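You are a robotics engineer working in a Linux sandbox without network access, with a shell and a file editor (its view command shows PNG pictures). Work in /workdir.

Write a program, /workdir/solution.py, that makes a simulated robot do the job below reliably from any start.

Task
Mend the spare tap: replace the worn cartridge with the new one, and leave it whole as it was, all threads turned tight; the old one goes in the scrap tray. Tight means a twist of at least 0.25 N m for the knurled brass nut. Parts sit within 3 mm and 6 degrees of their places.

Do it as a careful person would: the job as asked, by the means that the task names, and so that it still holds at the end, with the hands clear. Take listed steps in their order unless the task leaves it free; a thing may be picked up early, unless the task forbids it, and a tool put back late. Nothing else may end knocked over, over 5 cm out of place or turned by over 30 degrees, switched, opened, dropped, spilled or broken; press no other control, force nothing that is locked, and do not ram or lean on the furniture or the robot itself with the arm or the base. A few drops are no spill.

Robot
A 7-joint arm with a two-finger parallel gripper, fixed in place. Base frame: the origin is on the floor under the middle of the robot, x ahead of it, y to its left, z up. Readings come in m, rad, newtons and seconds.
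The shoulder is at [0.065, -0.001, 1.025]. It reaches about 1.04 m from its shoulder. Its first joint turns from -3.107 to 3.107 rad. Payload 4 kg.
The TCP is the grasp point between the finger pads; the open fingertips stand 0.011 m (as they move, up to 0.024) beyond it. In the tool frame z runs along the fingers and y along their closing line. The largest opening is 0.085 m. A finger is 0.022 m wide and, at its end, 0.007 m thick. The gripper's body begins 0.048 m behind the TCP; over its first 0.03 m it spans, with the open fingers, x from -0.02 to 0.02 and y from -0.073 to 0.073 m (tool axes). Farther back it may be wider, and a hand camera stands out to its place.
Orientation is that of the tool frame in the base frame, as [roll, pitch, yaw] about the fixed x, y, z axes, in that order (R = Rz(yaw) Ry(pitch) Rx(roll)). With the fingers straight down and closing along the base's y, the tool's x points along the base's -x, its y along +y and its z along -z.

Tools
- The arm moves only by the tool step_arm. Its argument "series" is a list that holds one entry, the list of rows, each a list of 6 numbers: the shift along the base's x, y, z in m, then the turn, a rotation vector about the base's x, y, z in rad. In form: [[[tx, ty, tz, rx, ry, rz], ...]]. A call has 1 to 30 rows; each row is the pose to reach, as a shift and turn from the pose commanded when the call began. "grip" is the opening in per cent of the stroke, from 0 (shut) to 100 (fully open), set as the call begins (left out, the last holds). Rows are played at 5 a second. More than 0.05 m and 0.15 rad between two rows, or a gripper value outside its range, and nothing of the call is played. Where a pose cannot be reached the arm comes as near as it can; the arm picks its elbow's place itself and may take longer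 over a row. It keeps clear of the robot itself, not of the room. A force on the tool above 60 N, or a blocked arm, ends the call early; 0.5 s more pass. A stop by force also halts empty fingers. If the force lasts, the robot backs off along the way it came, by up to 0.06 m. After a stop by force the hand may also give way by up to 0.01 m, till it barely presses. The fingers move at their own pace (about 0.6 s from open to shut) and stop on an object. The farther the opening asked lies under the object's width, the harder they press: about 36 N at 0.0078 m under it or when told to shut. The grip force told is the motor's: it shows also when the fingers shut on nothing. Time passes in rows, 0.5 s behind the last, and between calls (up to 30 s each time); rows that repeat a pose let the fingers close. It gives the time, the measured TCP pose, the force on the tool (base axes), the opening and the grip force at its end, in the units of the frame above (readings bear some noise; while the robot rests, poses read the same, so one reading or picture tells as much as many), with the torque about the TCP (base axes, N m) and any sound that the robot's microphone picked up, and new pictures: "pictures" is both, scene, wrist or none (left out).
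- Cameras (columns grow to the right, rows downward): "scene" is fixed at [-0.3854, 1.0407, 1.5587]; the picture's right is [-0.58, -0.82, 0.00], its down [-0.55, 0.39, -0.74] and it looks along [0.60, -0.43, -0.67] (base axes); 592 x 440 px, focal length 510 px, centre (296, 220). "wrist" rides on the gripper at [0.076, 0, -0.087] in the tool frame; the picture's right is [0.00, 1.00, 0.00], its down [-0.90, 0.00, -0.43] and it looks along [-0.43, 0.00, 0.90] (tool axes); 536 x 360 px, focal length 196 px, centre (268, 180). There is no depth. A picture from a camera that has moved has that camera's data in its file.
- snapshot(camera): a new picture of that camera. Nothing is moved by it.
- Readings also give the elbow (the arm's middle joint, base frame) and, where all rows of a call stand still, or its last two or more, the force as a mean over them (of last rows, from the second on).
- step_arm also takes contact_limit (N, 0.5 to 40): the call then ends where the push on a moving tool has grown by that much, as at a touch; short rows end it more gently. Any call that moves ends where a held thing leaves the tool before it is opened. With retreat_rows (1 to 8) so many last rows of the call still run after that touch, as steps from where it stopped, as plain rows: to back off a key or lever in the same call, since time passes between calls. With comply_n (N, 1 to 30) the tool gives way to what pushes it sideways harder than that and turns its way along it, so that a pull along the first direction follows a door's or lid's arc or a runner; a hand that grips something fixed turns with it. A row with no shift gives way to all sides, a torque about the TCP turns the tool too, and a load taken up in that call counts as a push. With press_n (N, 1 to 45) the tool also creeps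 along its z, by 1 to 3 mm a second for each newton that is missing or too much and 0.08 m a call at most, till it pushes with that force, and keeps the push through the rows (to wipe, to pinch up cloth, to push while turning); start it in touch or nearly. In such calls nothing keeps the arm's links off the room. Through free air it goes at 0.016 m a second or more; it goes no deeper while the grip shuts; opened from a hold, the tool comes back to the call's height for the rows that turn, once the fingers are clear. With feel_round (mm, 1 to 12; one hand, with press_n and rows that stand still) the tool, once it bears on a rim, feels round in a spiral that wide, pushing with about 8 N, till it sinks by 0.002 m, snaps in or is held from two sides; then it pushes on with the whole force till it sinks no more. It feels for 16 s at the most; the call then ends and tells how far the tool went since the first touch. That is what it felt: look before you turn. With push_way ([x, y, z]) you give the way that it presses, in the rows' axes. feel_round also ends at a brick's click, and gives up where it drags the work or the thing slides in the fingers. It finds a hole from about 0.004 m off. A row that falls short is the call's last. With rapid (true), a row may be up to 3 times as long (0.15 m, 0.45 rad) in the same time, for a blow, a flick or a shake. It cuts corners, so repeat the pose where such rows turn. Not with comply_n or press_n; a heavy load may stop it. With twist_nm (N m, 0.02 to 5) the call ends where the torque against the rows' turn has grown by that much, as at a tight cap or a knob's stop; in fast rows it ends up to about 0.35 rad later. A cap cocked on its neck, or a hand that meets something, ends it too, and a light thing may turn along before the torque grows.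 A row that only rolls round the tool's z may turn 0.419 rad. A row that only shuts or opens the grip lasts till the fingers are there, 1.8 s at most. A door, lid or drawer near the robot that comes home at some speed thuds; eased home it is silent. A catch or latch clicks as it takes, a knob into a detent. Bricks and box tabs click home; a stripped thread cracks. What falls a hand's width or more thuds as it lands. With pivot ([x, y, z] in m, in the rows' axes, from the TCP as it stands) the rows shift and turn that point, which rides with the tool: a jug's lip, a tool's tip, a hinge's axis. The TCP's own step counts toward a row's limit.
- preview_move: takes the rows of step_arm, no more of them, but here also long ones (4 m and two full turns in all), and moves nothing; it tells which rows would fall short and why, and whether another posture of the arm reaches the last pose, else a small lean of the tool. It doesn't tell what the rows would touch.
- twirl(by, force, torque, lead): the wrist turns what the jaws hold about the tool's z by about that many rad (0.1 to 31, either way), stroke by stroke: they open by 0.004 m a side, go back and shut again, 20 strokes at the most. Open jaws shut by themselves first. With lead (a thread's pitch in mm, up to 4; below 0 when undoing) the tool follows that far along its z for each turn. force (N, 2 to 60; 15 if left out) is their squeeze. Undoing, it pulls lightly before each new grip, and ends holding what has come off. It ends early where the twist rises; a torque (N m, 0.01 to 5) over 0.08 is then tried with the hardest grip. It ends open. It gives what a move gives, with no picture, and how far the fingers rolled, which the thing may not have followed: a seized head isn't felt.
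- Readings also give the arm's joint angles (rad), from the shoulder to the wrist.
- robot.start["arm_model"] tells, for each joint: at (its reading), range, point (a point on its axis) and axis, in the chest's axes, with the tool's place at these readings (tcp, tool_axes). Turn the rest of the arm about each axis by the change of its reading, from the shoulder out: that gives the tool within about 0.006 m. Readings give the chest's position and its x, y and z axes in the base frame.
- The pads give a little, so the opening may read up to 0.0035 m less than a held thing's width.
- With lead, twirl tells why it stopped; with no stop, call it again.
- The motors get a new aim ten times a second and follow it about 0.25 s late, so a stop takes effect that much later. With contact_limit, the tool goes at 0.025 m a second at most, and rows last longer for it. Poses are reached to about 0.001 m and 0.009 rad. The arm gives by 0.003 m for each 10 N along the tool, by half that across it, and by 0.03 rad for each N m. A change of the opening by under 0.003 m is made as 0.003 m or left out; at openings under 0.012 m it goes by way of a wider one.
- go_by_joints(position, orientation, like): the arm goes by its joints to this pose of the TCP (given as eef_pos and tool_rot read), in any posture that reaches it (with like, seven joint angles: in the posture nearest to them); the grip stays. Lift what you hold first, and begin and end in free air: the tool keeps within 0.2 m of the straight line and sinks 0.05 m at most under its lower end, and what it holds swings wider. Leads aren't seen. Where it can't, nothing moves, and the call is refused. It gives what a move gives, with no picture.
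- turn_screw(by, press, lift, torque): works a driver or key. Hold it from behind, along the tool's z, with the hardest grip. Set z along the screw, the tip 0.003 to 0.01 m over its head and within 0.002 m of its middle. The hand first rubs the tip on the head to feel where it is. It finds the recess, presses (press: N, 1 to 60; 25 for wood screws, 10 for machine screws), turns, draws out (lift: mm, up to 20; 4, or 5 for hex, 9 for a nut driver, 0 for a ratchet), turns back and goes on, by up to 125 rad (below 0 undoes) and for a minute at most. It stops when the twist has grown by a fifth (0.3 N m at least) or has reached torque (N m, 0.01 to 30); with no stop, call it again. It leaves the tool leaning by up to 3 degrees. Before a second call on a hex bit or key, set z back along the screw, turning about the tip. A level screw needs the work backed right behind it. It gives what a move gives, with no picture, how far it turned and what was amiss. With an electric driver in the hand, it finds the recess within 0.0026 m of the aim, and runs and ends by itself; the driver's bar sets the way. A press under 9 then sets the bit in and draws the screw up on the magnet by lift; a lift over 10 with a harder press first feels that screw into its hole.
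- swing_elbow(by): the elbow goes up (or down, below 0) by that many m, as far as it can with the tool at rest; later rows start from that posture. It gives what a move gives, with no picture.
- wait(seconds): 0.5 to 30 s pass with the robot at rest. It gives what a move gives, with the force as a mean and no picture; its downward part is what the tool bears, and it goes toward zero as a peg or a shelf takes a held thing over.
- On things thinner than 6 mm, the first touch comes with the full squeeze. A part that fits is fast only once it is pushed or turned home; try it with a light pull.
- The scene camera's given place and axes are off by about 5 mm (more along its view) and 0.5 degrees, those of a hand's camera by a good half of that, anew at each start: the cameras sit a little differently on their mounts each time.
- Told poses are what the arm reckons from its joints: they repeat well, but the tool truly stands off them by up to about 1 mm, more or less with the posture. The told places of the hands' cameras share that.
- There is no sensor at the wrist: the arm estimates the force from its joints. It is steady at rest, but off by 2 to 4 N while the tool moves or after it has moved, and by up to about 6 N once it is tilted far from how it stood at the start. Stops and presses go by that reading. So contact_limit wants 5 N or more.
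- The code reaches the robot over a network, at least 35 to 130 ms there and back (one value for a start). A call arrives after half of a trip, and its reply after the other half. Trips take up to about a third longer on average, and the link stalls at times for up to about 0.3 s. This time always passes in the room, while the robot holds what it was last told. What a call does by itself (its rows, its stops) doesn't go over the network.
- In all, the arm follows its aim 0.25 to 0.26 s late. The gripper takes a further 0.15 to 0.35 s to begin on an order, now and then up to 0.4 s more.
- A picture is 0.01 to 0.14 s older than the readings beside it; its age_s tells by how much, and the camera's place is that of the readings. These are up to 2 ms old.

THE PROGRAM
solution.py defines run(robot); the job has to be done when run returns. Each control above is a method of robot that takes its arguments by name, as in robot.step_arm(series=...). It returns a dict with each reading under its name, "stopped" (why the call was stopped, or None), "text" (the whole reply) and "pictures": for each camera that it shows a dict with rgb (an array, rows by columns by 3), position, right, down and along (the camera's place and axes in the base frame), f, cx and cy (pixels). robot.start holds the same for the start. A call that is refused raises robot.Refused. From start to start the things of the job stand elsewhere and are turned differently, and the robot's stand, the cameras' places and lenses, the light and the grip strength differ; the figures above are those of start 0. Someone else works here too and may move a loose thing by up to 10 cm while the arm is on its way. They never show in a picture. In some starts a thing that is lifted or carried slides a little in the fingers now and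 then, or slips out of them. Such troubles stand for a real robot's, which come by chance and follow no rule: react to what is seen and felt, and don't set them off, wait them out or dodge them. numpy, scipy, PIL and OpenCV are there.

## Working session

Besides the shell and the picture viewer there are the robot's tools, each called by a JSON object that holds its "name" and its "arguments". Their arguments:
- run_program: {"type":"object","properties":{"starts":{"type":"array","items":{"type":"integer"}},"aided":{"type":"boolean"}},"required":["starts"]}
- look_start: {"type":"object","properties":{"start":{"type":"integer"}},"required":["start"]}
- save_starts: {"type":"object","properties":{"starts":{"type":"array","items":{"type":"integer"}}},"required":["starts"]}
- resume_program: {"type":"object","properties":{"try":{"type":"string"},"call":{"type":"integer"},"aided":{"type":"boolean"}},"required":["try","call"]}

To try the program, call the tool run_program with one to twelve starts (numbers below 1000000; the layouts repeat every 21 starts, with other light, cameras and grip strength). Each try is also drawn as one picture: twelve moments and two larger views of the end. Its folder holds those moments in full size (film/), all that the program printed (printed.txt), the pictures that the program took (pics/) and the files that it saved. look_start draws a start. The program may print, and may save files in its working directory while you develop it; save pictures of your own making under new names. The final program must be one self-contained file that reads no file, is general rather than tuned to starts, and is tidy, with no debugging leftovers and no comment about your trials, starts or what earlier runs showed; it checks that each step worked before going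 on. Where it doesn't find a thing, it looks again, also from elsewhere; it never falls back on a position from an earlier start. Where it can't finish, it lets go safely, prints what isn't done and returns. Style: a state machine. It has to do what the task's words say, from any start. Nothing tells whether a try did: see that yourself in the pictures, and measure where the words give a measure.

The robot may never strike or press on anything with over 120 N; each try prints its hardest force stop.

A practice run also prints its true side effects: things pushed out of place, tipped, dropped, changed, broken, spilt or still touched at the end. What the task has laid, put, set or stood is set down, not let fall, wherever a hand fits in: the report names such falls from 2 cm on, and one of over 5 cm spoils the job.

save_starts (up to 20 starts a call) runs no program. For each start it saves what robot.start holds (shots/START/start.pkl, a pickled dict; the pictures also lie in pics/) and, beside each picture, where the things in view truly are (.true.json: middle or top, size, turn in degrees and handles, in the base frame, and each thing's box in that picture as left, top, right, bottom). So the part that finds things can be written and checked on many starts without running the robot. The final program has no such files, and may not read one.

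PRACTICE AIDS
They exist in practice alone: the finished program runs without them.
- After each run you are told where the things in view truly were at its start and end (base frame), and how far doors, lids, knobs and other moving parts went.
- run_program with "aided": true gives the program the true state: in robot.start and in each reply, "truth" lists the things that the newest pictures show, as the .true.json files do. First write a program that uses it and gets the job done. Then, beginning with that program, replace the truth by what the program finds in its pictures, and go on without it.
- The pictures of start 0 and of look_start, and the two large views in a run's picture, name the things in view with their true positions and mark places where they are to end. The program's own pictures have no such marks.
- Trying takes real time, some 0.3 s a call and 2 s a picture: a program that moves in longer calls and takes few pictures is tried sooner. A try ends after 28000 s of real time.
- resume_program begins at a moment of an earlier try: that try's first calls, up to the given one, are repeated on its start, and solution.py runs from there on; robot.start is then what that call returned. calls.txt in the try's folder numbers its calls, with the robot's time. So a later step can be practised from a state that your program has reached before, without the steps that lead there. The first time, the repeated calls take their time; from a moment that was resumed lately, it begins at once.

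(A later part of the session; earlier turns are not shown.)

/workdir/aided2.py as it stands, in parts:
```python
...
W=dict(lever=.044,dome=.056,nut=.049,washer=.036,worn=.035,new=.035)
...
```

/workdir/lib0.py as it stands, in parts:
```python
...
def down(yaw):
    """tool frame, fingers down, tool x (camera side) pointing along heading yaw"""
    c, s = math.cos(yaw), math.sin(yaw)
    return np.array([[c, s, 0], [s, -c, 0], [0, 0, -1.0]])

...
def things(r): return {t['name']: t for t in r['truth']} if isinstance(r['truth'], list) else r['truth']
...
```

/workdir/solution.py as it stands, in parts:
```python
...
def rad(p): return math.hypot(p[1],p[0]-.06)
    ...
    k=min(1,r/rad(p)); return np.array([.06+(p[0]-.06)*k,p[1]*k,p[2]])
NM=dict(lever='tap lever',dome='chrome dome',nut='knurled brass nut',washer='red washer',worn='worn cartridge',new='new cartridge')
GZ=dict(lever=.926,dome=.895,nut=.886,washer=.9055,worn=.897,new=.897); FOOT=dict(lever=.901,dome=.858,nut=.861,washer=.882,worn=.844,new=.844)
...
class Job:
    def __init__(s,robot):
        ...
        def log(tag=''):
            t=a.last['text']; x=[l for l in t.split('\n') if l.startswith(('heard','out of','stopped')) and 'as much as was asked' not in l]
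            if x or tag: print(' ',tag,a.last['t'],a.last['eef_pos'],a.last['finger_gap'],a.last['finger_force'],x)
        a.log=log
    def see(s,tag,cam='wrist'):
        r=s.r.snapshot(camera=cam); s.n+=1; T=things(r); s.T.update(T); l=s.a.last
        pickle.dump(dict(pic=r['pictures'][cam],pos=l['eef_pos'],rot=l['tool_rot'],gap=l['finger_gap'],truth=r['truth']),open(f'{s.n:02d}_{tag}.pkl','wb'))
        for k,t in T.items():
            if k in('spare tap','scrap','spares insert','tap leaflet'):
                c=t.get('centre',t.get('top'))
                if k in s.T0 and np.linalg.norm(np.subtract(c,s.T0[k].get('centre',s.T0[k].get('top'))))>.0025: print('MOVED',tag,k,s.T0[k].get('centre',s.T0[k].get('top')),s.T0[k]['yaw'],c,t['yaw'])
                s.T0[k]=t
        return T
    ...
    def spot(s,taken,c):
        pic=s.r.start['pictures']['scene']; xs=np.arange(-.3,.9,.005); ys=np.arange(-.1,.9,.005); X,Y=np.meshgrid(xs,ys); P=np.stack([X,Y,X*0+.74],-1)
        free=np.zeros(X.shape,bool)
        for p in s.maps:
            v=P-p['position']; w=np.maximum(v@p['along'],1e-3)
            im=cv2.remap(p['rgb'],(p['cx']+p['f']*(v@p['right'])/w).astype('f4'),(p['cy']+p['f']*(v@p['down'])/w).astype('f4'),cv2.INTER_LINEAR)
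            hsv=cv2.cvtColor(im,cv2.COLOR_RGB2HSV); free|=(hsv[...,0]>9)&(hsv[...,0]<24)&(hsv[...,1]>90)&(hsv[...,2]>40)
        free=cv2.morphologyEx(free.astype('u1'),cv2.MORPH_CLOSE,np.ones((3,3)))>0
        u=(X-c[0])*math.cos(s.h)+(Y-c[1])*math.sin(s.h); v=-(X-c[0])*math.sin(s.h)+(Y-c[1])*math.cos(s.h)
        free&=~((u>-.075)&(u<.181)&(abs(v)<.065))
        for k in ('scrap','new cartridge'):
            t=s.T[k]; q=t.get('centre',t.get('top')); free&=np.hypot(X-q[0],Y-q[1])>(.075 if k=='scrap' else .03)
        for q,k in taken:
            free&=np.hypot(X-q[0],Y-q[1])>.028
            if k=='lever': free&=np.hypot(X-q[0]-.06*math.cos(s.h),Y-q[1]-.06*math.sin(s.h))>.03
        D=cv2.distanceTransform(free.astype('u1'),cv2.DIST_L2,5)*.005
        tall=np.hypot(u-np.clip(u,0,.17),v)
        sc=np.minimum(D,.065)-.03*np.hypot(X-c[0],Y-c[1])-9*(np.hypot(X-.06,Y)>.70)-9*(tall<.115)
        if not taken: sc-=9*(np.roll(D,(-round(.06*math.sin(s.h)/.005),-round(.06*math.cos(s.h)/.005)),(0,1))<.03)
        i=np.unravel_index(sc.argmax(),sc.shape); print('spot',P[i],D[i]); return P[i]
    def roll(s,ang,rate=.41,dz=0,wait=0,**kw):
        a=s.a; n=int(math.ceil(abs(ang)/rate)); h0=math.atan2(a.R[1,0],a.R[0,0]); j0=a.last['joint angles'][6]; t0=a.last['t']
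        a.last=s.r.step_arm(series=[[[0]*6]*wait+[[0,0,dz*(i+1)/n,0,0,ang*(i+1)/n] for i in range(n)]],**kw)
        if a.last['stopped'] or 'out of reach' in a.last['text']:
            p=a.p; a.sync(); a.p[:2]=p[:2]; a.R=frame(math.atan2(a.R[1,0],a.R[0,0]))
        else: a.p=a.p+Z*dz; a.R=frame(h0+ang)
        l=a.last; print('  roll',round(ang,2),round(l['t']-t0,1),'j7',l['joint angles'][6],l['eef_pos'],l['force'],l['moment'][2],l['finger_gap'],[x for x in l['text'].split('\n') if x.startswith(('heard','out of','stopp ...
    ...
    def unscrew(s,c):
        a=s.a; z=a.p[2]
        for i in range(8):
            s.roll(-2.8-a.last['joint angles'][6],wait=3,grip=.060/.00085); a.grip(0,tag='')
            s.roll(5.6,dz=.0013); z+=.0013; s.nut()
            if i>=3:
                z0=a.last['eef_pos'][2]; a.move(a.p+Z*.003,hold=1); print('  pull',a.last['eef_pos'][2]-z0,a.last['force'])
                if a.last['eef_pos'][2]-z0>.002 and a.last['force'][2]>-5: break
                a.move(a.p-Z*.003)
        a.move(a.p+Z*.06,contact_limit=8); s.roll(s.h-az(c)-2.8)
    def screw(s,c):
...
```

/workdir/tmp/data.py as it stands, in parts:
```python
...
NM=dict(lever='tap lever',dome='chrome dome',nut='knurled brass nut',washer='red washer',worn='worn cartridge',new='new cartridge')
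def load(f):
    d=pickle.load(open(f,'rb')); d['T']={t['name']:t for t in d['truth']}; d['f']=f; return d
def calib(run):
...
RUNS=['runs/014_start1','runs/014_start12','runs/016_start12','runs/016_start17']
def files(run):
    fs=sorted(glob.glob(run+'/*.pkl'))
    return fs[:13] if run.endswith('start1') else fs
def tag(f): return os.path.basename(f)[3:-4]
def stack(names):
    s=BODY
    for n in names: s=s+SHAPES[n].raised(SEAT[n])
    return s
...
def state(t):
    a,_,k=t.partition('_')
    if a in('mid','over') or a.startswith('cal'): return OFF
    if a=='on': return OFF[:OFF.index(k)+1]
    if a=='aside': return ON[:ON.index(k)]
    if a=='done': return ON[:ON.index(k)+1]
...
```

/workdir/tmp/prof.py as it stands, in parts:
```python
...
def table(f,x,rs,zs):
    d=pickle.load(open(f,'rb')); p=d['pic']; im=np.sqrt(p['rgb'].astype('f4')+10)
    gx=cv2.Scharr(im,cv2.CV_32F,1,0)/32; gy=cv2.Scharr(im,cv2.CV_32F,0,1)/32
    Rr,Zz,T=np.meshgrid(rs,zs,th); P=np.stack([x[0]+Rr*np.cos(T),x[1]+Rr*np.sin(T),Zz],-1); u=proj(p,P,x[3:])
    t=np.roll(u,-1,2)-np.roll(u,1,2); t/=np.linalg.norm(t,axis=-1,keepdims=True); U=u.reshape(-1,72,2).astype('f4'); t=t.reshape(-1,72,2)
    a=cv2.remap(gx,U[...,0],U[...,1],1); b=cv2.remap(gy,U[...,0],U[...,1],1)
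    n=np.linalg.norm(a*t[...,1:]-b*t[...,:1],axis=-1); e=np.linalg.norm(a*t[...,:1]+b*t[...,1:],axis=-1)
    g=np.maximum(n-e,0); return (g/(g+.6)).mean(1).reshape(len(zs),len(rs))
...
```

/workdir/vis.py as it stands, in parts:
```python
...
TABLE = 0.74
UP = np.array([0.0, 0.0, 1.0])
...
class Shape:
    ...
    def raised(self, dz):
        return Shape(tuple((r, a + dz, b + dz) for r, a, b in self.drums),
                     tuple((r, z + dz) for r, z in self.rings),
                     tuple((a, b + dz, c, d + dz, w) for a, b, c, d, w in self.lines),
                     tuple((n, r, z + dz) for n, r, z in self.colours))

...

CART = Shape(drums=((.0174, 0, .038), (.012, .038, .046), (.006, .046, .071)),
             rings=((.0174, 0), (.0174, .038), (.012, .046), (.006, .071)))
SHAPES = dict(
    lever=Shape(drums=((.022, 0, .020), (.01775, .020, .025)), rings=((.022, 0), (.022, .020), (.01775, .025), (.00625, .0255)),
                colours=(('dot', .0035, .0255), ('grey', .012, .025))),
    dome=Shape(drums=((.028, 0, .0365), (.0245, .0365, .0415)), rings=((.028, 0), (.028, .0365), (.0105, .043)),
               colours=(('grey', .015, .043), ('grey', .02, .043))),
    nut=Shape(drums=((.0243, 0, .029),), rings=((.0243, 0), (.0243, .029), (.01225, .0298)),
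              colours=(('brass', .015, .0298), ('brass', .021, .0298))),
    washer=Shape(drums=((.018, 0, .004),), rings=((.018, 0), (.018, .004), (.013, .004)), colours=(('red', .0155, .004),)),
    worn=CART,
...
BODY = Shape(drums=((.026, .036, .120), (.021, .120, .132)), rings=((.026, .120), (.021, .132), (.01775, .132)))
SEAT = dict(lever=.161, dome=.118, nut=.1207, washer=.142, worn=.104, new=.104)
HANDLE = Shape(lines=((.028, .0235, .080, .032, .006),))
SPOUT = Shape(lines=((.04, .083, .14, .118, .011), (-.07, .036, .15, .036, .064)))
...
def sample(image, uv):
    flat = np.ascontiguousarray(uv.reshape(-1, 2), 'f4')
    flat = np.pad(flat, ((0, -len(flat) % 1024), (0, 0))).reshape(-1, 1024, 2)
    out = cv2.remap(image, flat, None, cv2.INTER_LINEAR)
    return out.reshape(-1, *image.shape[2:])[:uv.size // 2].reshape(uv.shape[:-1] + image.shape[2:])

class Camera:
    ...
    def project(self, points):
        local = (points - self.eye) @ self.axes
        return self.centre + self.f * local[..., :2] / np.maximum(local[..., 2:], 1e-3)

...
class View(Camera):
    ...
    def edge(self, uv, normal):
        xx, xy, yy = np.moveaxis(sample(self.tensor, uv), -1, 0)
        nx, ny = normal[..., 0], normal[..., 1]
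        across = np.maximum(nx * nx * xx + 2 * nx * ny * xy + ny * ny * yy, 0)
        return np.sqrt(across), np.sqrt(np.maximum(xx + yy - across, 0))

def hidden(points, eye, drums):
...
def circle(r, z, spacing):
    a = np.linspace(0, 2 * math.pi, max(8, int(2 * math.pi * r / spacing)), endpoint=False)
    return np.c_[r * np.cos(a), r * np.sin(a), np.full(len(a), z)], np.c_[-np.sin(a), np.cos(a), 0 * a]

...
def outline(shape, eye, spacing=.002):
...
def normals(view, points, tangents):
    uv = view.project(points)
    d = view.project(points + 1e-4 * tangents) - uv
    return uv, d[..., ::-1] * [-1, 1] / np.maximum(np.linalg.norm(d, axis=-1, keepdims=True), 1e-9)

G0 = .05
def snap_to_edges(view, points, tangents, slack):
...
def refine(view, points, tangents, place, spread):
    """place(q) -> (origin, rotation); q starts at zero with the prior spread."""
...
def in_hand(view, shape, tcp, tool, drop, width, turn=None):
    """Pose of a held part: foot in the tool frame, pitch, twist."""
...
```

View /workdir/tmp/a.png

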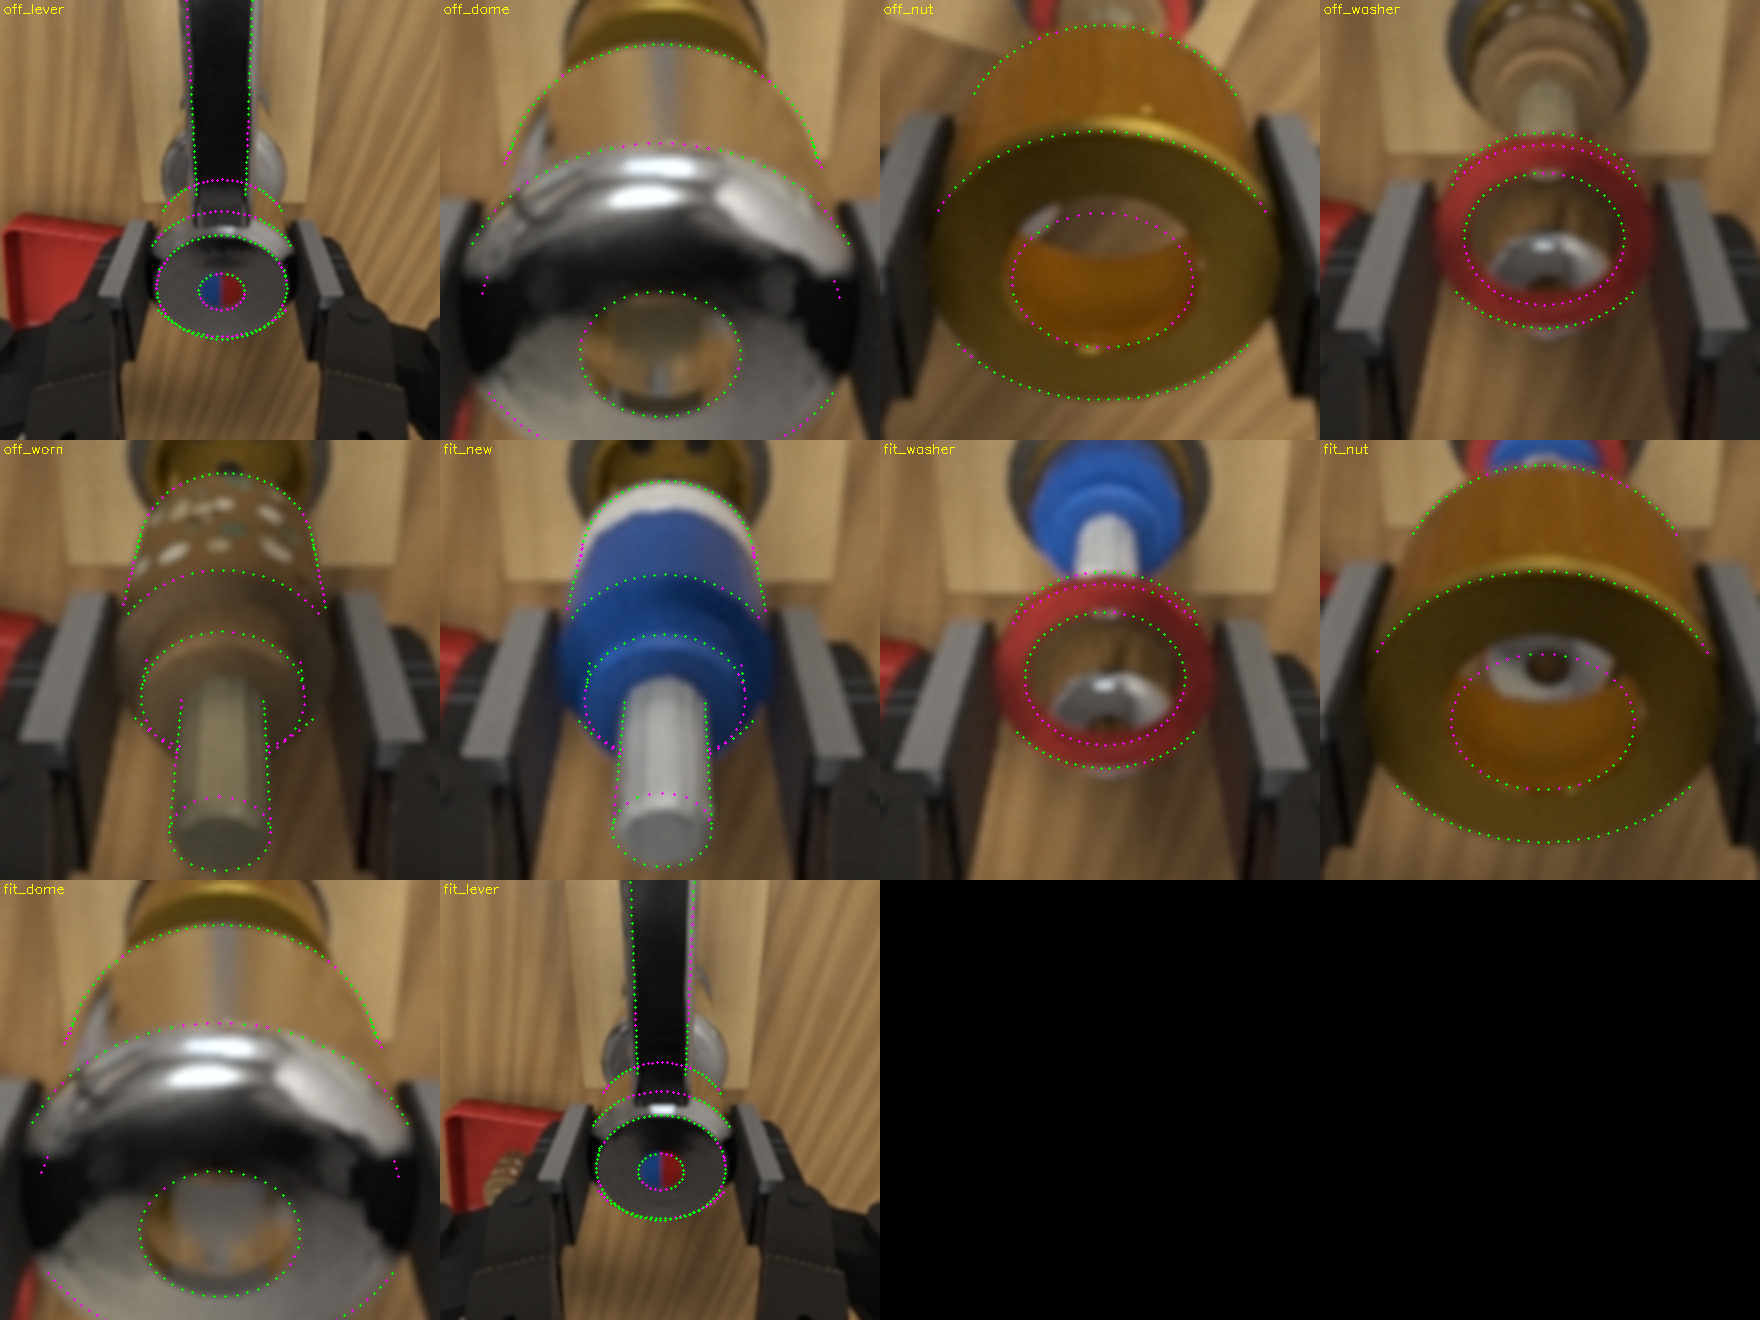

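```bash
cd /workdir; cat > tmp/geo.py <<'E'
# radial profile of edge strength for each candidate ring height, using fitted poses
from data import *
import matplotlib
E
python -c "import matplotlib" 2>&1; cat > tmp/geo.py <<'E'
from data import *
GZ=dict(lever=.926,dome=.895,nut=.886,washer=.9055,worn=.897,new=.897);W=dict(lever=.044,dome=.056,nut=.049,washer=.036,worn=.035,new=.035)
obs={k:[] for k in list(NM)+['body']}
for run in RUNS:
    ax,m=calib(run)
    for f in files(run):
        a,_,k=tag(f).partition('_'); st=state(tag(f)); d=load(f); v=View(d['pic'],m)
        if st is not None and a!='over' and tag(f) not in('aside_lever',):
            o=np.r_[ax,TABLE]; P,Tn=outline(stack(st),v.eye-o); q,sc=refine(v,P,Tn,lambda q:(o+q,np.eye(3)),(.005,.005,.001)); o=o+q
            if tag(f) in('done_nut','aside_dome'): continue
            for n in st[-2:]: obs[n].append((v,o+UP*SEAT[n],np.eye(3),stack(st).raised(-SEAT[n]).drums,None))
            if len(st)<3: obs['body'].append((v,o,np.eye(3),stack(st).drums,None))
        if a in('off','park','pick','fit') and d['gap']>W[k]-.003:
            R=Rot.from_euler('xyz',d['rot']).as_matrix(); sh=SHAPES[k]+HANDLE if k=='lever' else SHAPES[k]
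            sc,q,(o,turn),P,Tn=in_hand(v,sh,np.array(d['pos']),R,GZ[k]-TABLE-SEAT[k],W[k]); obs[k].append((v,o,turn,sh.drums,W[k]))
# for each ring: mean residual (mm) by sector: near, side, far
for k,L in obs.items():
    sh=BODY if k=='body' else SHAPES[k]
    for r,z in sh.rings:
        acc={s:[] for s in('near','side','far')}
        for v,o,turn,drums,w in L:
            P,Tn=circle(r,z,.001); eye=(v.eye-o)@turn; ok=~hidden(P,eye,drums)
            if w: ok&=abs(P[:,1])<w/2-.003
            if not ok.any() or np.hypot(*eye[:2])<.05: continue
            P,Tn=P[ok],Tn[ok]; Wp=o+P@turn.T; tg,n,worth=snap_to_edges(v,Wp,Tn@turn.T,1.5); uv=v.project(Wp)
            out=((v.project(Wp+(P*[1,1,0]/r*.001)@turn.T)-uv)*n).sum(1); e=((tg-uv)*n).sum(1)/out
            c=P[:,:2]@eye[:2]/r/np.hypot(*eye[:2])
            for s,mk in(('near',c>.6),('side',abs(c)<.6),('far',c<-.6)): acc[s]+=list(zip(e[mk],worth[mk]))
        print(k,r,z,{s:(round(float(np.average(np.array(a)[:,0],weights=np.array(a)[:,1]+1e-9)),2),round(float(np.mean(np.array(a)[:,1])),2)) for s,a in acc.items() if len(a)>20})
E
python tmp/geo.py
```

```text
Traceback (most recent call last):
  File "<string>", line 1, in <module>
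    import matplotlib
ModuleNotFoundError: No module named 'matplotlib'
lever 0.022 0 {'near': (-0.1, 0.39), 'side': (-0.32, 0.41)}
lever 0.022 0.02 {'near': (-0.3, 0.46), 'side': (-0.02, 0.57), 'far': (-0.12, 0.65)}
lever 0.01775 0.025 {'near': (0.11, 0.76), 'side': (0.24, 0.65), 'far': (0.12, 0.67)}
lever 0.00625 0.0255 {'near': (0.1, 0.71), 'side': (-0.3, 0.7), 'far': (-0.51, 0.59)}
dome 0.028 0 {'near': (0.08, 0.28), 'side': (-0.43, 0.42)}
dome 0.028 0.0365 {'near': (-0.08, 0.53), 'side': (-0.19, 0.61), 'far': (0.33, 0.67)}
dome 0.0105 0.043 {'near': (-0.14, 0.69), 'side': (-0.19, 0.66), 'far': (-0.11, 0.7)}
nut 0.0243 0 {'near': (-0.12, 0.65), 'side': (-0.18, 0.65)}
nut 0.0243 0.029 {'near': (-0.08, 0.75), 'side': (-0.3, 0.67), 'far': (-0.02, 0.65)}
nut 0.01225 0.0298 {'near': (0.13, 0.42), 'side': (0.23, 0.49), 'far': (0.18, 0.5)}
washer 0.018 0 {'near': (-0.38, 0.64), 'side': (-0.17, 0.74)}
washer 0.018 0.004 {'near': (0.43, 0.48), 'side': (-0.05, 0.68), 'far': (0.05, 0.7)}
washer 0.013 0.004 {'near': (0.07, 0.7), 'side': (-0.07, 0.6), 'far': (0.1, 0.32)}
worn 0.0174 0 {'near': (0.01, 0.7)}
worn 0.0174 0.038 {'near': (-0.2, 0.49), 'side': (0.05, 0.66), 'far': (0.39, 0.4)}
worn 0.012 0.046 {'near': (0.08, 0.67), 'side': (0.27, 0.55), 'far': (0.83, 0.35)}
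worn 0.006 0.071 {'near': (-0.21, 0.35), 'side': (-0.07, 0.66), 'far': (-0.12, 0.73)}
new 0.0174 0 {'near': (0.06, 0.89)}
new 0.0174 0.038 {'near': (-0.18, 0.58), 'side': (-0.01, 0.7), 'far': (0.13, 0.59)}
new 0.012 0.046 {'near': (0.18, 0.66), 'side': (0.4, 0.55), 'far': (0.54, 0.45)}
new 0.006 0.071 {'near': (-0.17, 0.32), 'side': (-0.02, 0.65), 'far': (0.02, 0.68)}
body 0.026 0.12 {'near': (0.19, 0.82), 'side': (0.05, 0.81), 'far': (0.11, 0.74)}
body 0.021 0.132 {'near': (-0.53, 0.52), 'side': (0.26, 0.5), 'far': (0.28, 0.65)}
body 0.01775 0.132 {'near': (0.54, 0.58), 'side': (-0.25, 0.69)}
```

```bash
cd /workdir; python - <<'E'
s=open('vis.py').read()
s=s.replace("(.00625, .0255)","(.006, .0255)").replace("(.012, .038, .046)","(.0123, .038, .046)").replace("(.012, .046)","(.0123, .046)").replace("(.01225, .0298)","(.0125, .0298)").replace("(.018, 0), (.018, .004)","(.018, .001), (.018, .004)")
s+='''

def tints(view, shape, origins):
    """Share of the shape's coloured faces that have their colour, for each origin."""
    shares = []
    for name, r, z in shape.colours:
        points = circle(r, z, r / 2)[0]
        points = points[~hidden(points, view.eye - origins.mean(0), shape.drums)]
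        if len(points):
            shares.append(sample(view.colour[name], view.project(origins[:, None] + points)).mean(1))
    return np.mean(shares, 0) if shares else np.ones(len(origins))

def contours(view, points, tangents):
    across, along = view.edge(*normals(view, points, tangents))
    clean = np.maximum(across - along, 0)
    return (clean / (clean + G0)).mean(-1)

def match(view, shape, origin):
    points, tangents = outline(shape, view.eye - origin)
    shift, edges = refine(view, points, tangents, lambda q: (origin + [*q, 0], np.eye(3)), (.005, .005))
    origin = origin + [*shift, 0]
    tint = tints(view, shape, origin[None])[0]
    return edges * (.4 + .6 * tint), origin, edges, tint

def search(view, shape, centre, reach, keep=4):
    top = max(z for _, z in shape.rings)
    step = 1.4 * (view.eye[2] - centre[2] - top) / view.f
    n = int(reach / step) + 1
    grid = centre + step * np.dstack([*np.mgrid[-n:n + 1, -n:n + 1], np.zeros((2 * n + 1,) * 2)])
    score = np.zeros(grid.shape[:2], 'f4')
    for i in range(0, len(grid), 32):
        for j in range(0, len(grid), 32):
            tile = grid[i:i + 32, j:j + 32]
            origins = tile.reshape(-1, 3)
            points, tangents = outline(shape, view.eye - origins.mean(0), 4 * step)
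            value = contours(view, origins[:, None] + points, tangents) * (.4 + .6 * tints(view, shape, origins))
            score[i:i + 32, j:j + 32] = value.reshape(tile.shape[:2])
    peaks = np.argwhere(score == cv2.dilate(score, np.ones((5, 5))))
    peaks = peaks[np.argsort(-score[tuple(peaks.T)])[:keep]]
    return sorted((match(view, shape, grid[i, j]) for i, j in peaks), key=lambda m: -m[0])

def bearing(view, shape, origin):
    points, tangents = outline(Shape(lines=shape.lines), view.eye - origin, .003)
    angles = np.arange(0, 2 * math.pi, .008)
    turns = Rotation.from_rotvec(np.outer(angles, UP)).as_matrix().transpose(0, 2, 1)
    score = contours(view, origin + points @ turns, tangents @ turns)
    return angles, score
'''
open('vis.py','w').write(s)
E
cat > tmp/tv3.py <<'E'
from data import *
import time
for run in RUNS:
    ax,m=calib(run); print(run)
    for f in files(run):
        a,_,k=tag(f).partition('_'); st=state(tag(f)); d=load(f); v=View(d['pic'],m); t0=time.time()
        if st is not None:
            sh=stack(st); sh=Shape(sh.drums,sh.rings,(),SHAPES[st[-1]].raised(SEAT[st[-1]]).colours if st else (('brass',.008,.104),('grey',.024,.12)))
            o=np.r_[ax,TABLE]
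        elif a=='table' or tag(f)=='near_new':
            t=d['T'][NM[k]]; o=np.r_[t['centre'][:2],t['foot_top_z'][0]]; sh=SHAPES[k]
            if k=='lever': y=math.radians(t['yaw']); o[:2]+=.032*np.array([math.cos(y),math.sin(y)])
        else: continue
        M=search(v,sh,o+[.01,.02,0],.3 if a=='over' else .12)
        good=[x for x in M if np.linalg.norm(x[1]-o)<.004]; bad=[x for x in M if np.linalg.norm(x[1]-o)>.004]
        out=''
        if st is not None or k=='lever':
            for nm,ln in (('spout',SPOUT),('handle',HANDLE.raised(SEAT['lever']) if st else HANDLE)):
                if nm=='handle' and not(k=='lever' and a!='aside' or st and st[-1]=='lever') or nm=='spout' and st is None: continue
                an,sc=bearing(v,ln,o); i=sc.argmax(); yaw=d['T']['tap lever' if nm=='handle' else 'spare tap']['yaw']+180
                out+=f' {nm} {(math.degrees(an[i])-yaw+180)%360-180:.1f} {sc[i]:.2f}/{sc[abs((an-an[i]+np.pi)%(2*np.pi)-np.pi)>.12].max():.2f}'
        print('  ',tag(f).ljust(13),'good',np.round([good[0][0],good[0][2],good[0][3]],2) if good else None,((good[0][1]-o)[:2]*1000).round(1) if good else '','bad',np.round([bad[0][0],bad[0][2],bad[0][3]],2) if bad else '',round(np.linalg.norm(bad[0][1]-o)*1000) if bad else '',round(time.time()-t0,1),out)
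E
python tmp/tv3.py
```

```text
runs/014_start1
   over          good [0.38 0.39 0.94] [ 0.1 -0.3] bad [0.15 0.17 0.8 ] 213 3.0  spout 0.0 0.72/0.41 handle 1.8 0.73/0.55
   mid           good [0.41 0.43 0.94] [-0.7 -0.4] bad [0.12 0.2  0.35] 17 2.3  spout 0.0 0.63/0.36 handle 1.4 0.77/0.53
   cal0          good [0.46 0.48 0.94] [-0.1  0.1] bad [0.16 0.22 0.58] 8 6.4  spout 0.5 0.55/0.36 handle 0.5 0.74/0.45
   cal1          good [0.48 0.49 0.98] [-0.5 -0.2] bad [0.16 0.25 0.4 ] 11 6.4  spout 0.0 0.64/0.34 handle 0.5 0.77/0.66
   cal2          good [0.45 0.45 0.98] [ 0.1 -0.6] bad [0.12 0.18 0.5 ] 121 5.5  spout 0.0 0.75/0.40 handle 0.9 0.81/0.46
   cal3          good [0.42 0.43 0.96] [ 0.2 -0. ] bad [0.17 0.24 0.5 ] 138 5.3  spout -0.4 0.71/0.38 handle 0.0 0.81/0.53
   on_lever      good [0.37 0.39 0.88] [ 0.2 -0.2] bad [0.12 0.18 0.45] 10 5.7  spout 0.0 0.78/0.44 handle 0.0 0.90/0.49
   on_dome       good [0.41 0.42 0.95] [-0.1 -0.1] bad [0.19 0.2  0.89] 7 6.4  spout -0.4 0.72/0.44
   on_nut        good [0.59 0.6  0.95] [ 0.4 -0.1] bad [0.14 0.19 0.57] 10 8.4  spout 0.0 0.72/0.46
runs/014_start12
   over          good [0.32 0.34 0.89] [0.1 0.1] bad [0.13 0.14 0.87] 283 4.6  spout -0.6 0.66/0.51 handle -0.6 0.73/0.56
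   mid           good [0.39 0.39 0.98] [0.1 0.2] bad [0.09 0.13 0.5 ] 102 3.5  spout -0.2 0.52/0.40 handle 0.8 0.67/0.41
   cal0          good [0.36 0.37 0.99] [0.2 0.3] bad [0.11 0.17 0.42] 125 7.3  spout -1.1 0.46/0.37 handle 0.3 0.72/0.46
   cal1          good [0.39 0.39 0.97] [-0.4 -0. ] bad [0.13 0.19 0.5 ] 143 6.9  spout -0.2 0.56/0.41 handle -0.2 0.75/0.41
   cal2          good [0.36 0.37 0.99] [-0.1 -0.4] bad [0.13 0.19 0.5 ] 155 6.6  spout -0.2 0.59/0.42 handle 0.8 0.84/0.55
   cal3          good [0.35 0.35 0.99] [ 0.5 -0. ] bad [0.15 0.21 0.5 ] 183 5.8  spout -0.6 0.56/0.40 handle 0.8 0.79/0.43
   on_lever      good [0.4  0.4  0.99] [ 0.5 -0.1] bad [0.13 0.16 0.7 ] 77 6.6  spout -0.2 0.66/0.44 handle 0.3 0.87/0.36
   on_dome       good [0.44 0.44 1.  ] [0.1 0.2] bad [0.15 0.18 0.78] 8 6.0  spout -0.2 0.61/0.43
   on_nut        good [0.5  0.54 0.87] [-0.2 -0.1] bad [0.11 0.19 0.29] 13 7.7  spout -0.2 0.61/0.44
   on_washer     good [0.51 0.54 0.91] [-0.2  0.4] bad [0.11 0.15 0.58] 77 8.3  spout -0.2 0.61/0.44
   on_worn       good [0.51 0.51 1.  ] [0.2 0.3] bad [0.21 0.21 1.  ] 8 6.1  spout -0.2 0.60/0.44
   near_new      good [0.38 0.59 0.42] [-0.9 -0.4] bad [0.06 0.14 0.  ] 109 1.2 
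   table_new     good [0.45 0.47 0.95] [-0.2 -0. ] bad [0.1  0.25 0.  ] 124 3.4 
runs/016_start12
   over          good [0.32 0.34 0.89] [ 0.1 -0.3] bad [0.13 0.14 0.87] 284 4.1  spout -0.6 0.67/0.52 handle -0.6 0.74/0.56
   mid           good [0.38 0.39 0.99] [-0.   0.1] bad [0.09 0.13 0.5 ] 103 2.2  spout -0.2 0.53/0.40 handle 0.3 0.66/0.43
   cal0          good [0.37 0.37 0.99] [0.3 0.3] bad [0.14 0.19 0.54] 8 6.9  spout -1.1 0.45/0.36 handle 0.3 0.72/0.47
   cal1          good [0.38 0.39 0.97] [-0.4 -0. ] bad [0.13 0.19 0.5 ] 147 6.2  spout -0.2 0.56/0.41 handle -0.2 0.75/0.44
   cal2          good [0.35 0.35 0.98] [ 0.1 -0.4] bad [0.13 0.19 0.5 ] 157 6.4  spout -0.6 0.62/0.42 handle 0.3 0.84/0.53
   cal3          good [0.34 0.34 0.99] [ 0.4 -0.2] bad [0.14 0.21 0.5 ] 183 6.0  spout -0.6 0.53/0.41 handle 0.8 0.76/0.44
   on_lever      good [0.4 0.4 1. ] [ 0. -0.] bad [0.13 0.16 0.7 ] 77 7.2  spout -0.2 0.65/0.44 handle 0.3 0.87/0.37
   on_dome       good [0.43 0.43 1.  ] [0.2 0.1] bad [0.15 0.17 0.83] 7 5.8  spout -0.2 0.61/0.43
   on_nut        good [0.49 0.55 0.83] [ 0. -0.] bad [0.13 0.21 0.42] 10 6.8  spout -0.2 0.62/0.44
   on_washer     good [0.5  0.53 0.9 ] [ 0.1 -0.2] bad [0.11 0.15 0.55] 79 7.7  spout -0.2 0.62/0.44
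   on_worn       good [0.49 0.49 1.  ] [-0.1 -0.2] bad [0.23 0.23 1.  ] 11 8.3  spout -0.2 0.61/0.45
   near_new      good [0.37 0.58 0.4 ] [-1.2 -0.8] bad [0.08 0.14 0.22] 17 1.5 
   table_new     good [0.45 0.47 0.95] [-0.6 -0.8] bad [0.16 0.19 0.7 ] 8 4.1 
   aside_new     good [0.49 0.66 0.58] [-0.8  0.3] bad [0.16 0.17 0.87] 72 1.3  spout -0.2 0.48/0.43
   done_new      good [0.48 0.49 0.97] [-0.5 -0.1] bad [0.18 0.23 0.66] 11 7.5  spout -0.2 0.62/0.45
   table_washer  good [0.59 0.59 1.  ] [ 0.1 -0.1] bad [0.16 0.18 0.86] 78 1.3 
   aside_washer  good [0.54 0.58 0.89] [-0.5 -0.1] bad [0.08 0.19 0.  ] 96 4.3  spout -0.2 0.48/0.39
   done_washer   good [0.48 0.5  0.93] [-0.3 -0.3] bad [0.12 0.15 0.62] 80 7.5  spout -0.2 0.62/0.44
   table_nut     good [0.45 0.47 0.96] [-0.5  0.1] bad [0.17 0.19 0.8 ] 10 2.7 
   aside_nut     good [0.56 0.56 0.99] [-0.2 -0.5] bad [0.13 0.13 1.  ] 94 4.5  spout -0.2 0.48/0.39
   done_nut      good [0.4  0.54 0.57] [-0.2 -0.5] bad [0.08 0.2  0.  ] 94 7.4  spout -0.2 0.62/0.45
   table_dome    good [0.38 0.38 1.  ] [-0.6  0.3] bad [0.2  0.2  0.98] 137 3.3 
   aside_dome    good [0.38 0.54 0.5 ] [-0.5 -0.1] bad [0.08 0.19 0.03] 111 4.3  spout -0.2 0.47/0.43
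   done_dome     good [0.43 0.43 1.  ] [ 0.3 -0.3] bad [0.17 0.17 1.  ] 6 5.1  spout -0.2 0.62/0.44
   table_lever   good [0.41 0.41 0.99] [ 0.2 -0.5] bad [0.19 0.26 0.56] 147 2.8  handle 0.8 0.86/0.32
   aside_lever   good [0.26 0.26 1.  ] [-0.3  0.1] bad [0.13 0.15 0.82] 103 3.2  spout 178.6 0.49/0.47
   done_lever    good [0.39 0.4  0.98] [ 0.4 -0.3] bad [0.13 0.16 0.63] 78 7.0  spout -0.2 0.64/0.44 handle 0.3 0.88/0.37
runs/016_start17
   over          good [0.39 0.39 0.97] [-0.6 -1.2] bad [0.15 0.21 0.5 ] 298 3.1  spout 0.2 0.68/0.43 handle -0.7 0.78/0.63
   mid           good [0.36 0.36 0.99] [-0.8 -0.4] bad [0.12 0.18 0.5 ] 116 2.2  spout 0.6 0.69/0.42 handle 0.6 0.80/0.58
   cal0          good [0.46 0.46 0.98] [-0.5  0.7] bad [0.14 0.16 0.81] 126 5.0  spout 1.1 0.55/0.37 handle 0.6 0.73/0.37
   cal1          good [0.44 0.44 0.99] [-0.7 -0.2] bad [0.16 0.24 0.49] 18 5.8  spout 0.2 0.65/0.40 handle 0.6 0.77/0.55
   cal2          good [0.39 0.39 1.  ] [ 0.1 -0.6] bad [0.15 0.22 0.5 ] 147 6.0  spout -0.3 0.62/0.39 handle 0.2 0.87/0.45
   cal3          good [0.41 0.41 0.99] [0.3 0.4] bad [0.17 0.22 0.65] 7 6.3  spout -0.3 0.62/0.33 handle -0.7 0.64/0.50
   on_lever      good [0.43 0.43 0.99] [-0.1 -0.5] bad [0.16 0.21 0.64] 142 6.0  spout 0.2 0.70/0.39 handle 0.6 0.89/0.45
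   on_dome       good [0.42 0.42 1.  ] [-0.  -0.7] bad [0.24 0.24 0.99] 164 5.5  spout 0.2 0.66/0.43
   on_nut        good [0.5  0.57 0.8 ] [ 0.1 -0.2] bad [0.13 0.2  0.43] 11 6.6  spout -0.3 0.66/0.42
   on_washer     good [0.53 0.54 0.98] [-0.3 -0.5] bad [0.17 0.3  0.31] 8 8.2  spout 0.2 0.70/0.45
   on_worn       good [0.52 0.52 1.  ] [-0.2 -0.6] bad [0.24 0.24 1.  ] 8 7.6  spout 0.2 0.70/0.45
   near_new      good [0.5  0.57 0.8 ] [-1.4 -0.9] bad [0.08 0.17 0.08] 27 1.5 
   table_new     good [0.57 0.59 0.94] [-0.4 -0.5] bad [0.19 0.21 0.87] 8 3.4 
   aside_new     good [0.44 0.55 0.68] [-0.1 -1. ] bad [0.21 0.21 1.  ] 96 1.2  spout -0.3 0.58/0.46
   done_new      good [0.5  0.51 0.96] [-0.1 -0.5] bad [0.16 0.19 0.72] 11 6.5  spout 0.2 0.69/0.45
   table_washer  good [0.6 0.6 1. ] [-1.2  0.5] bad [0.1  0.21 0.08] 81 1.4 
```

```bash
cd /workdir
cat runs/*/printed.txt | grep -io "'[^']*\(twist\|roll\|slip\|left the\|thread\|reach\|blocked\)[^']*'" | sed 's/[0-9.-]\+/N/g' | sort | uniq -c | sort -rn | head -30; grep -h -i "twirl" runs/0{08,09,10,11,12,13}*/printed.txt | cut -c1-260 | head -40; grep -h -A1 "twirl" runs/01[0-3]*/printed.txt | grep -v "^twirl" | cut -c1-300 | head -40;  tail -5 runs/016_start17/printed.txt; head -5 runs/016_start17/calls.txt | cut -c1-200
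```

```text
     28 'fingers rolled: N'
     14 'out of reach, approached as far as the arm can: row N (row N: joint N at its end (N is at the shoulder); short by N m and N rad)'
      3 'stopped in row N: the held thing left the tool; the commanded pose is now the measured one'
      2 'stopped: it has come off its thread and is still held'
      1 'stopped: the twist at the wrist rose to the torque asked for'
twirl t 475.2 p [0.2871, 0.4017, 0.8879] rot [3.138, -0.005, -2.547] F [1.0, -3.7, 0.2] M [0.41, 0.23, -0.09] gap 0.0728 0.0 j7 -3.054  
twirl t 479.2 p [0.287, 0.402, 0.8881] rot [3.142, 0.003, -2.546] F [1.9, -2.9, 1.2] M [0.37, 0.32, -0.15] gap 0.0728 0.1 j7 -3.063  
twirl t 534.3 p [0.2873, 0.402, 0.8863] rot [-3.14, 0.009, -0.138] F [1.0, -0.2, 1.3] M [0.01, 0.31, -0.2] gap 0.0728 0.0 j7 -1.073 STOP the twist at the wrist rose to the torque asked for
      ['mean force: [2.01, -2.72, 1.14]', 'fingers rolled: 17.453', 'strokes: 6']
--
      ['mean force: [0.86, -0.39, 1.33]', 'fingers rolled: 7.854', 'strokes: 5', 'stopped: the twist at the wrist rose to the torque asked for']
  grip 256.3 [0.4966, 0.4551, 0.7629] 0.0356 20.2 []
   257.7 [0.4968, 0.4546, 0.8036] 0.0324 0.2 ['stopped in row 3: the held thing left the tool; the commanded pose is now the measured one']
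HAND pick washer [-0.6 -0.1 61.6] tilt 0 yaw -77.0 gap 0.0324 0.2
  grip 259.1 [0.4968, 0.4546, 0.8037] 0.0852 0.2 []
LOST {'name': 'red washer', 'centre': [0.497, 0.454, 0.742], 'size': [0.036, 0.036, 0.004], 'yaw': -77.0, 'tilt': 0, 'foot_top_z': [0.74, 0.745]}
1 7.8 s go_by_joints
2 7.8 s snapshot
3 7.9 s snapshot
4 9.5 s step_arm
5 9.5 s snapshot
```

```bash
cd /workdir; cat > dev.py <<'E'
"""Mend the spare tap: take it apart, scrap the worn cartridge and rebuild it round the new one.

The job is a state machine (class Job). Things are found by matching their outlines and colours
in the wrist camera's pictures; seats are found by touch. Lengths are in m, angles in rad.
"""
import math
from collections import Counter
from dataclasses import dataclass
from enum import Enum, auto

import cv2
import numpy as np
from scipy.optimize import least_squares
from scipy.spatial.transform import Rotation

UP = np.array([0.0, 0.0, 1.0])
TABLE = 0.74                # height of the table top
CRUISE = TABLE + 0.23       # TCP height at which a held part clears the tap
SHOULDER = np.array([0.06, 0.0, 1.025])
WRIST = 0.31                # from the TCP back to the wrist
REACH = 0.725               # from the shoulder to the wrist
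STROKE = 0.085              # widest opening of the fingers
FINGERTIP = 0.023           # how far nearly shut fingers stand beyond the TCP
PITCH = 0.0015              # of the nut's thread
THREAD = 8 * math.pi        # turning from snug to off
TORQUE = 0.35               # N m for the nut, with a margin over the 0.25 asked for
SURE = 0.30                 # score from which a match is believed


class Mishap(Exception):
    """A step went wrong; the job can go on after a fresh look."""


class Stuck(Exception):
    """The job cannot go on."""


# ---------------------------------------------------------------- shapes of the tap and its parts

@dataclass(frozen=True)
class Shape:
    """An upright thing, described about its axis with heights counted from its foot."""
    drums: tuple = ()       # solid cylinders: radius, bottom, top
    rings: tuple = ()       # circular edges: radius, height
    colours: tuple = ()     # circles on coloured faces: colour, radius, height
    lines: tuple = ()       # straight edges, x pointing ahead: two ends

    def raised(self, by):
        return Shape(tuple((r, low + by, high + by) for r, low, high in self.drums),
                     tuple((r, z + by) for r, z in self.rings),
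                     tuple((name, r, z + by) for name, r, z in self.colours),
                     tuple((a + by * UP, b + by * UP) for a, b in self.lines))

    def under(self, top):
        """This shape with another on it, whose colours are the ones that show."""
        return Shape(self.drums + top.drums, self.rings + top.rings, top.colours, self.lines + top.lines)


@dataclass(frozen=True)
class Part:
    name: str
    shape: Shape
    width: float
    seat: float             # height of its foot over the table when it is home on the tap
    grip: float             # height of the TCP over its foot when it is held upright
    proud: float = 0.0      # how far it rests above its seat until it is pressed or screwed home
    squeeze: float = 0.0    # opening to ask for when gripping it
    room: float = 0.018     # extra opening with which the fingers go round it
    press_gap: float = 0.0  # opening with which the fingertips press it home, if it snaps on

    @property
    def height(self):
        return max(z for _, z in self.shape.rings)


def mirrored(x0, z0, x1, z1, y):
    return tuple(((x0, side, z0), (x1, side, z1)) for side in (-y, y))


CARTRIDGE = Shape(((.0174, 0, .038), (.0123, .038, .046), (.006, .046, .071)),
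                  ((.0174, 0), (.0174, .038), (.0123, .046), (.006, .071)))
BLUE = Shape(colours=(('blue', .0175, .024), ('blue', .015, .038), ('blue', .009, .046)))
WORN = Part('worn cartridge', CARTRIDGE, width=.0347, seat=.104, grip=.053)
NEW = Part('new cartridge', CARTRIDGE.under(BLUE), width=.0347, seat=.104, grip=.053)
WASHER = Part('washer', Shape(((.018, 0, .004),), ((.018, .001), (.018, .004), (.013, .004)),
                              (('red', .0155, .004),)),
              width=.036, seat=.142, grip=.0235, squeeze=.033, room=.009)
NUT = Part('nut', Shape(((.0243, 0, .029),), ((.0243, 0), (.0243, .029), (.0125, .0298)),
                        (('brass', .016, .0298), ('brass', .021, .0298))),
           width=.0485, seat=.1207, grip=.0253, proud=.006)
DOME = Part('dome', Shape(((.028, 0, .0365), (.0245, .0365, .0415)), ((.028, 0), (.028, .0365), (.0105, .043)),
                          (('grey', .015, .043), ('grey', .02, .043))),
            width=.056, seat=.118, grip=.037, proud=.0015, press_gap=.022)
HUB_TOP = Shape(rings=((.01775, .025), (.006, .0255)))
LEVER = Part('lever', Shape(((.022, 0, .020), (.01775, .020, .025)), ((.022, 0), (.022, .020)) + HUB_TOP.rings,
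                            (('dot', .0035, .0255), ('grey', .012, .025))),
             width=.044, seat=.161, grip=.025, proud=.0015, press_gap=.014)
HANDLE = Shape(lines=mirrored(.028, .0235, .080, .032, .006))
BODY = Shape(((.026, .036, .120), (.021, .120, .132)), ((.026, .120), (.021, .132), (.01775, .132)))
SPOUT = Shape(lines=mirrored(.04, .083, .14, .118, .011) + mirrored(-.07, .036, .15, .036, .064)
              + (((-.075, -.06, .036), (-.075, .06, .036)),))
AS_FOUND = [WORN, WASHER, NUT, DOME, LEVER]
MENDED = [NEW, WASHER, NUT, DOME, LEVER]


def tap_shape(stack):
    shape = BODY
    for part in stack:
        shape = shape.under(part.shape.raised(part.seat))
    return shape


# ---------------------------------------------------------------- geometry

def wrap(angle):
    return (angle + math.pi) % (2 * math.pi) - math.pi


def ahead(heading):
    return np.array([math.cos(heading), math.sin(heading), 0.0])


def at_height(point, z):
    return np.array([point[0], point[1], z])


def apart(a, b):
    """Level distance."""
    return np.linalg.norm((a - b)[..., :2], axis=-1)


def azimuth(point):
    return math.atan2(point[1] - SHOULDER[1], point[0] - SHOULDER[0])


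def spin(angle):
    return Rotation.from_rotvec(angle * UP).as_matrix()


def frame(heading, lean=0.0):
    """Tool axes with the camera's side toward heading and the fingers leaning that way from straight down."""
    x = math.cos(lean) * ahead(heading) + math.sin(lean) * UP
    z = math.sin(lean) * ahead(heading) - math.cos(lean) * UP
    return np.c_[x, np.cross(z, x), z]


def wrist_offset(point, heading, lean):
    return point - WRIST * frame(heading, lean)[:, 2] - SHOULDER


def within_reach(point, heading, lean=0.0):
    """The point, drawn toward the robot as far as the arm needs it."""
    wrist = wrist_offset(point, heading, lean)
    excess = 1 - math.sqrt(REACH ** 2 - wrist[2] ** 2) / math.hypot(*wrist[:2])
    return point - max(excess, 0) * at_height(wrist, 0)


def from_segment(points, a, b):
    """Level distance of points from the segment a-b."""
    along = (b - a)[:2]
    share = np.clip((points - a)[..., :2] @ along / max(along @ along, 1e-12), 0, 1)
    return apart(points, a + share[..., None] * (b - a))


def circle(radius, z, spacing):
    """Points and tangents."""
    a = np.linspace(0, 2 * math.pi, max(8, int(2 * math.pi * radius / spacing)), endpoint=False)
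    return np.c_[radius * np.cos(a), radius * np.sin(a), np.full(len(a), z)], np.c_[-np.sin(a), np.cos(a), 0 * a]


def segment(a, b, spacing):
    """Points and tangents."""
    along = np.subtract(b, a)
    length = np.linalg.norm(along)
    n = max(2, int(length / spacing))
    return a + np.outer((np.arange(n) + .5) / n, along), np.tile(along / length, (n, 1))


def hidden(points, eye, drums):
    """Which points lie behind one of the drums, seen from an eye above them."""
    ray = eye - points
    nearest = -(points * ray)[:, :2].sum(1) / np.maximum((ray[:, :2] ** 2).sum(1), 1e-12)
    behind = np.zeros(len(points), bool)
    for radius, low, high in drums:
        enter, leave = (np.maximum((z - points[:, 2]) / ray[:, 2], 0) for z in (low, high - .0012))
        passing = points + ray * np.clip(nearest, enter, leave)[:, None]
        behind |= (leave > 0) & (np.hypot(passing[:, 0], passing[:, 1]) < radius - .0003)
    return behind


def outline(shape, eye, spacing=.002):
    """Points and tangents of the shape's edges and silhouettes that show from an eye in its own frame."""
    pieces = [circle(r, z, spacing) for r, z in shape.rings] + [segment(a, b, spacing) for a, b in shape.lines]
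    away = math.hypot(eye[0], eye[1])
    for radius, low, high in shape.drums:
        for side in (-1, 1) if away > 1.3 * radius else ():
            foot = radius * ahead(math.atan2(eye[1], eye[0]) + side * math.acos(radius / away))
            pieces.append(segment(foot + low * UP, foot + high * UP, spacing * (eye[2] - high) / away))
    points, tangents = (np.vstack(x) for x in zip(*pieces))
    seen = ~hidden(points, eye, shape.drums)
    return points[seen], tangents[seen]


# ---------------------------------------------------------------- seeing

def ramp(x, zero, one):
    return np.clip((x - zero) / (one - zero), 0, 1)


def sample(image, pixels):
    """The image's values at any array of pixel positions; zero outside it."""
    flat = np.ascontiguousarray(pixels.reshape(-1, 2), 'f4')
    padded = np.pad(flat, ((0, -len(flat) % 1024), (0, 0))).reshape(-1, 1024, 2)
    values = cv2.remap(image, padded, None, cv2.INTER_LINEAR).reshape(-1, *image.shape[2:])
    return values[:len(flat)].reshape(pixels.shape[:-1] + image.shape[2:])


@dataclass
class Match:
    score: float
    foot: np.ndarray


class Camera:
    """A picture's projection, with a correction of the camera's mount (shift and turn in its own axes)."""

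    def __init__(self, picture, mount):
        axes = np.c_[picture['right'], picture['down'], picture['along']]
        self.eye = np.array(picture['position']) + axes @ mount[:3]
        self.axes = axes @ Rotation.from_rotvec(mount[3:]).as_matrix()
        self.focal = picture['f']
        self.centre = np.array([picture['cx'], picture['cy']]) - .5

    def project(self, points):
        local = (points - self.eye) @ self.axes
        return self.centre + self.focal * local[..., :2] / np.maximum(local[..., 2:], 1e-3)


class View(Camera):
    """A picture prepared for matching shapes in it."""

    def __init__(self, picture, mount=np.zeros(6)):
        super().__init__(picture, mount)
        self.picture = picture
        rgb = cv2.GaussianBlur(picture['rgb'].astype('f4'), (0, 0), .7)
        brightness = cv2.GaussianBlur(rgb, (0, 0), 5).mean(2, keepdims=True) + 20
        gx, gy = (cv2.Scharr(rgb, -1, *way) / (32 * brightness) for way in ((1, 0), (0, 1)))
        self.gradients = np.dstack([(gx * gx).sum(2), (gx * gy).sum(2), (gy * gy).sum(2)])
        r, g, b = np.log(rgb + 4).transpose(2, 0, 1)
        self.colours = {
            'red': ramp(r - g, .5, .8) * ramp(g - b, .5, .3),
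            'blue': ramp(b - r, .3, .7),
            'brass': ramp(g - b, .7, 1.05),
            'grey': ramp(np.abs(r - b), .55, .3),
            'dot': np.maximum(ramp(r - g, .25, .5) * ramp(g - b, .35, .2), ramp(b - r, .15, .45)),
            'wood': ramp(g - b, .2, .3) * ramp(r - g, .08, .14) * ramp(r - g, .75, .6) * ramp(g, 2.9, 3.2),
        }

    def colour(self, name, points):
        return sample(self.colours[name], self.project(points))

    def normals(self, points, tangents):
        pixels = self.project(points)
        along = self.project(points + 1e-4 * tangents) - pixels
        return pixels, along[..., ::-1] * [-1, 1] / np.maximum(np.linalg.norm(along, axis=-1, keepdims=True), 1e-9)

    def edges(self, pixels, normals):
        """The contrast across the normals, and how much that looks like an edge running this way (0 to 1)."""
        xx, xy, yy = np.moveaxis(sample(self.gradients, pixels), -1, 0)
        nx, ny = normals[..., 0], normals[..., 1]
        across = np.maximum(nx * nx * xx + 2 * nx * ny * xy + ny * ny * yy, 0)
        clean = np.maximum(np.sqrt(across) - np.sqrt(np.maximum(xx + yy - across, 0)), 0)
        return np.sqrt(across), clean / (clean + .05)

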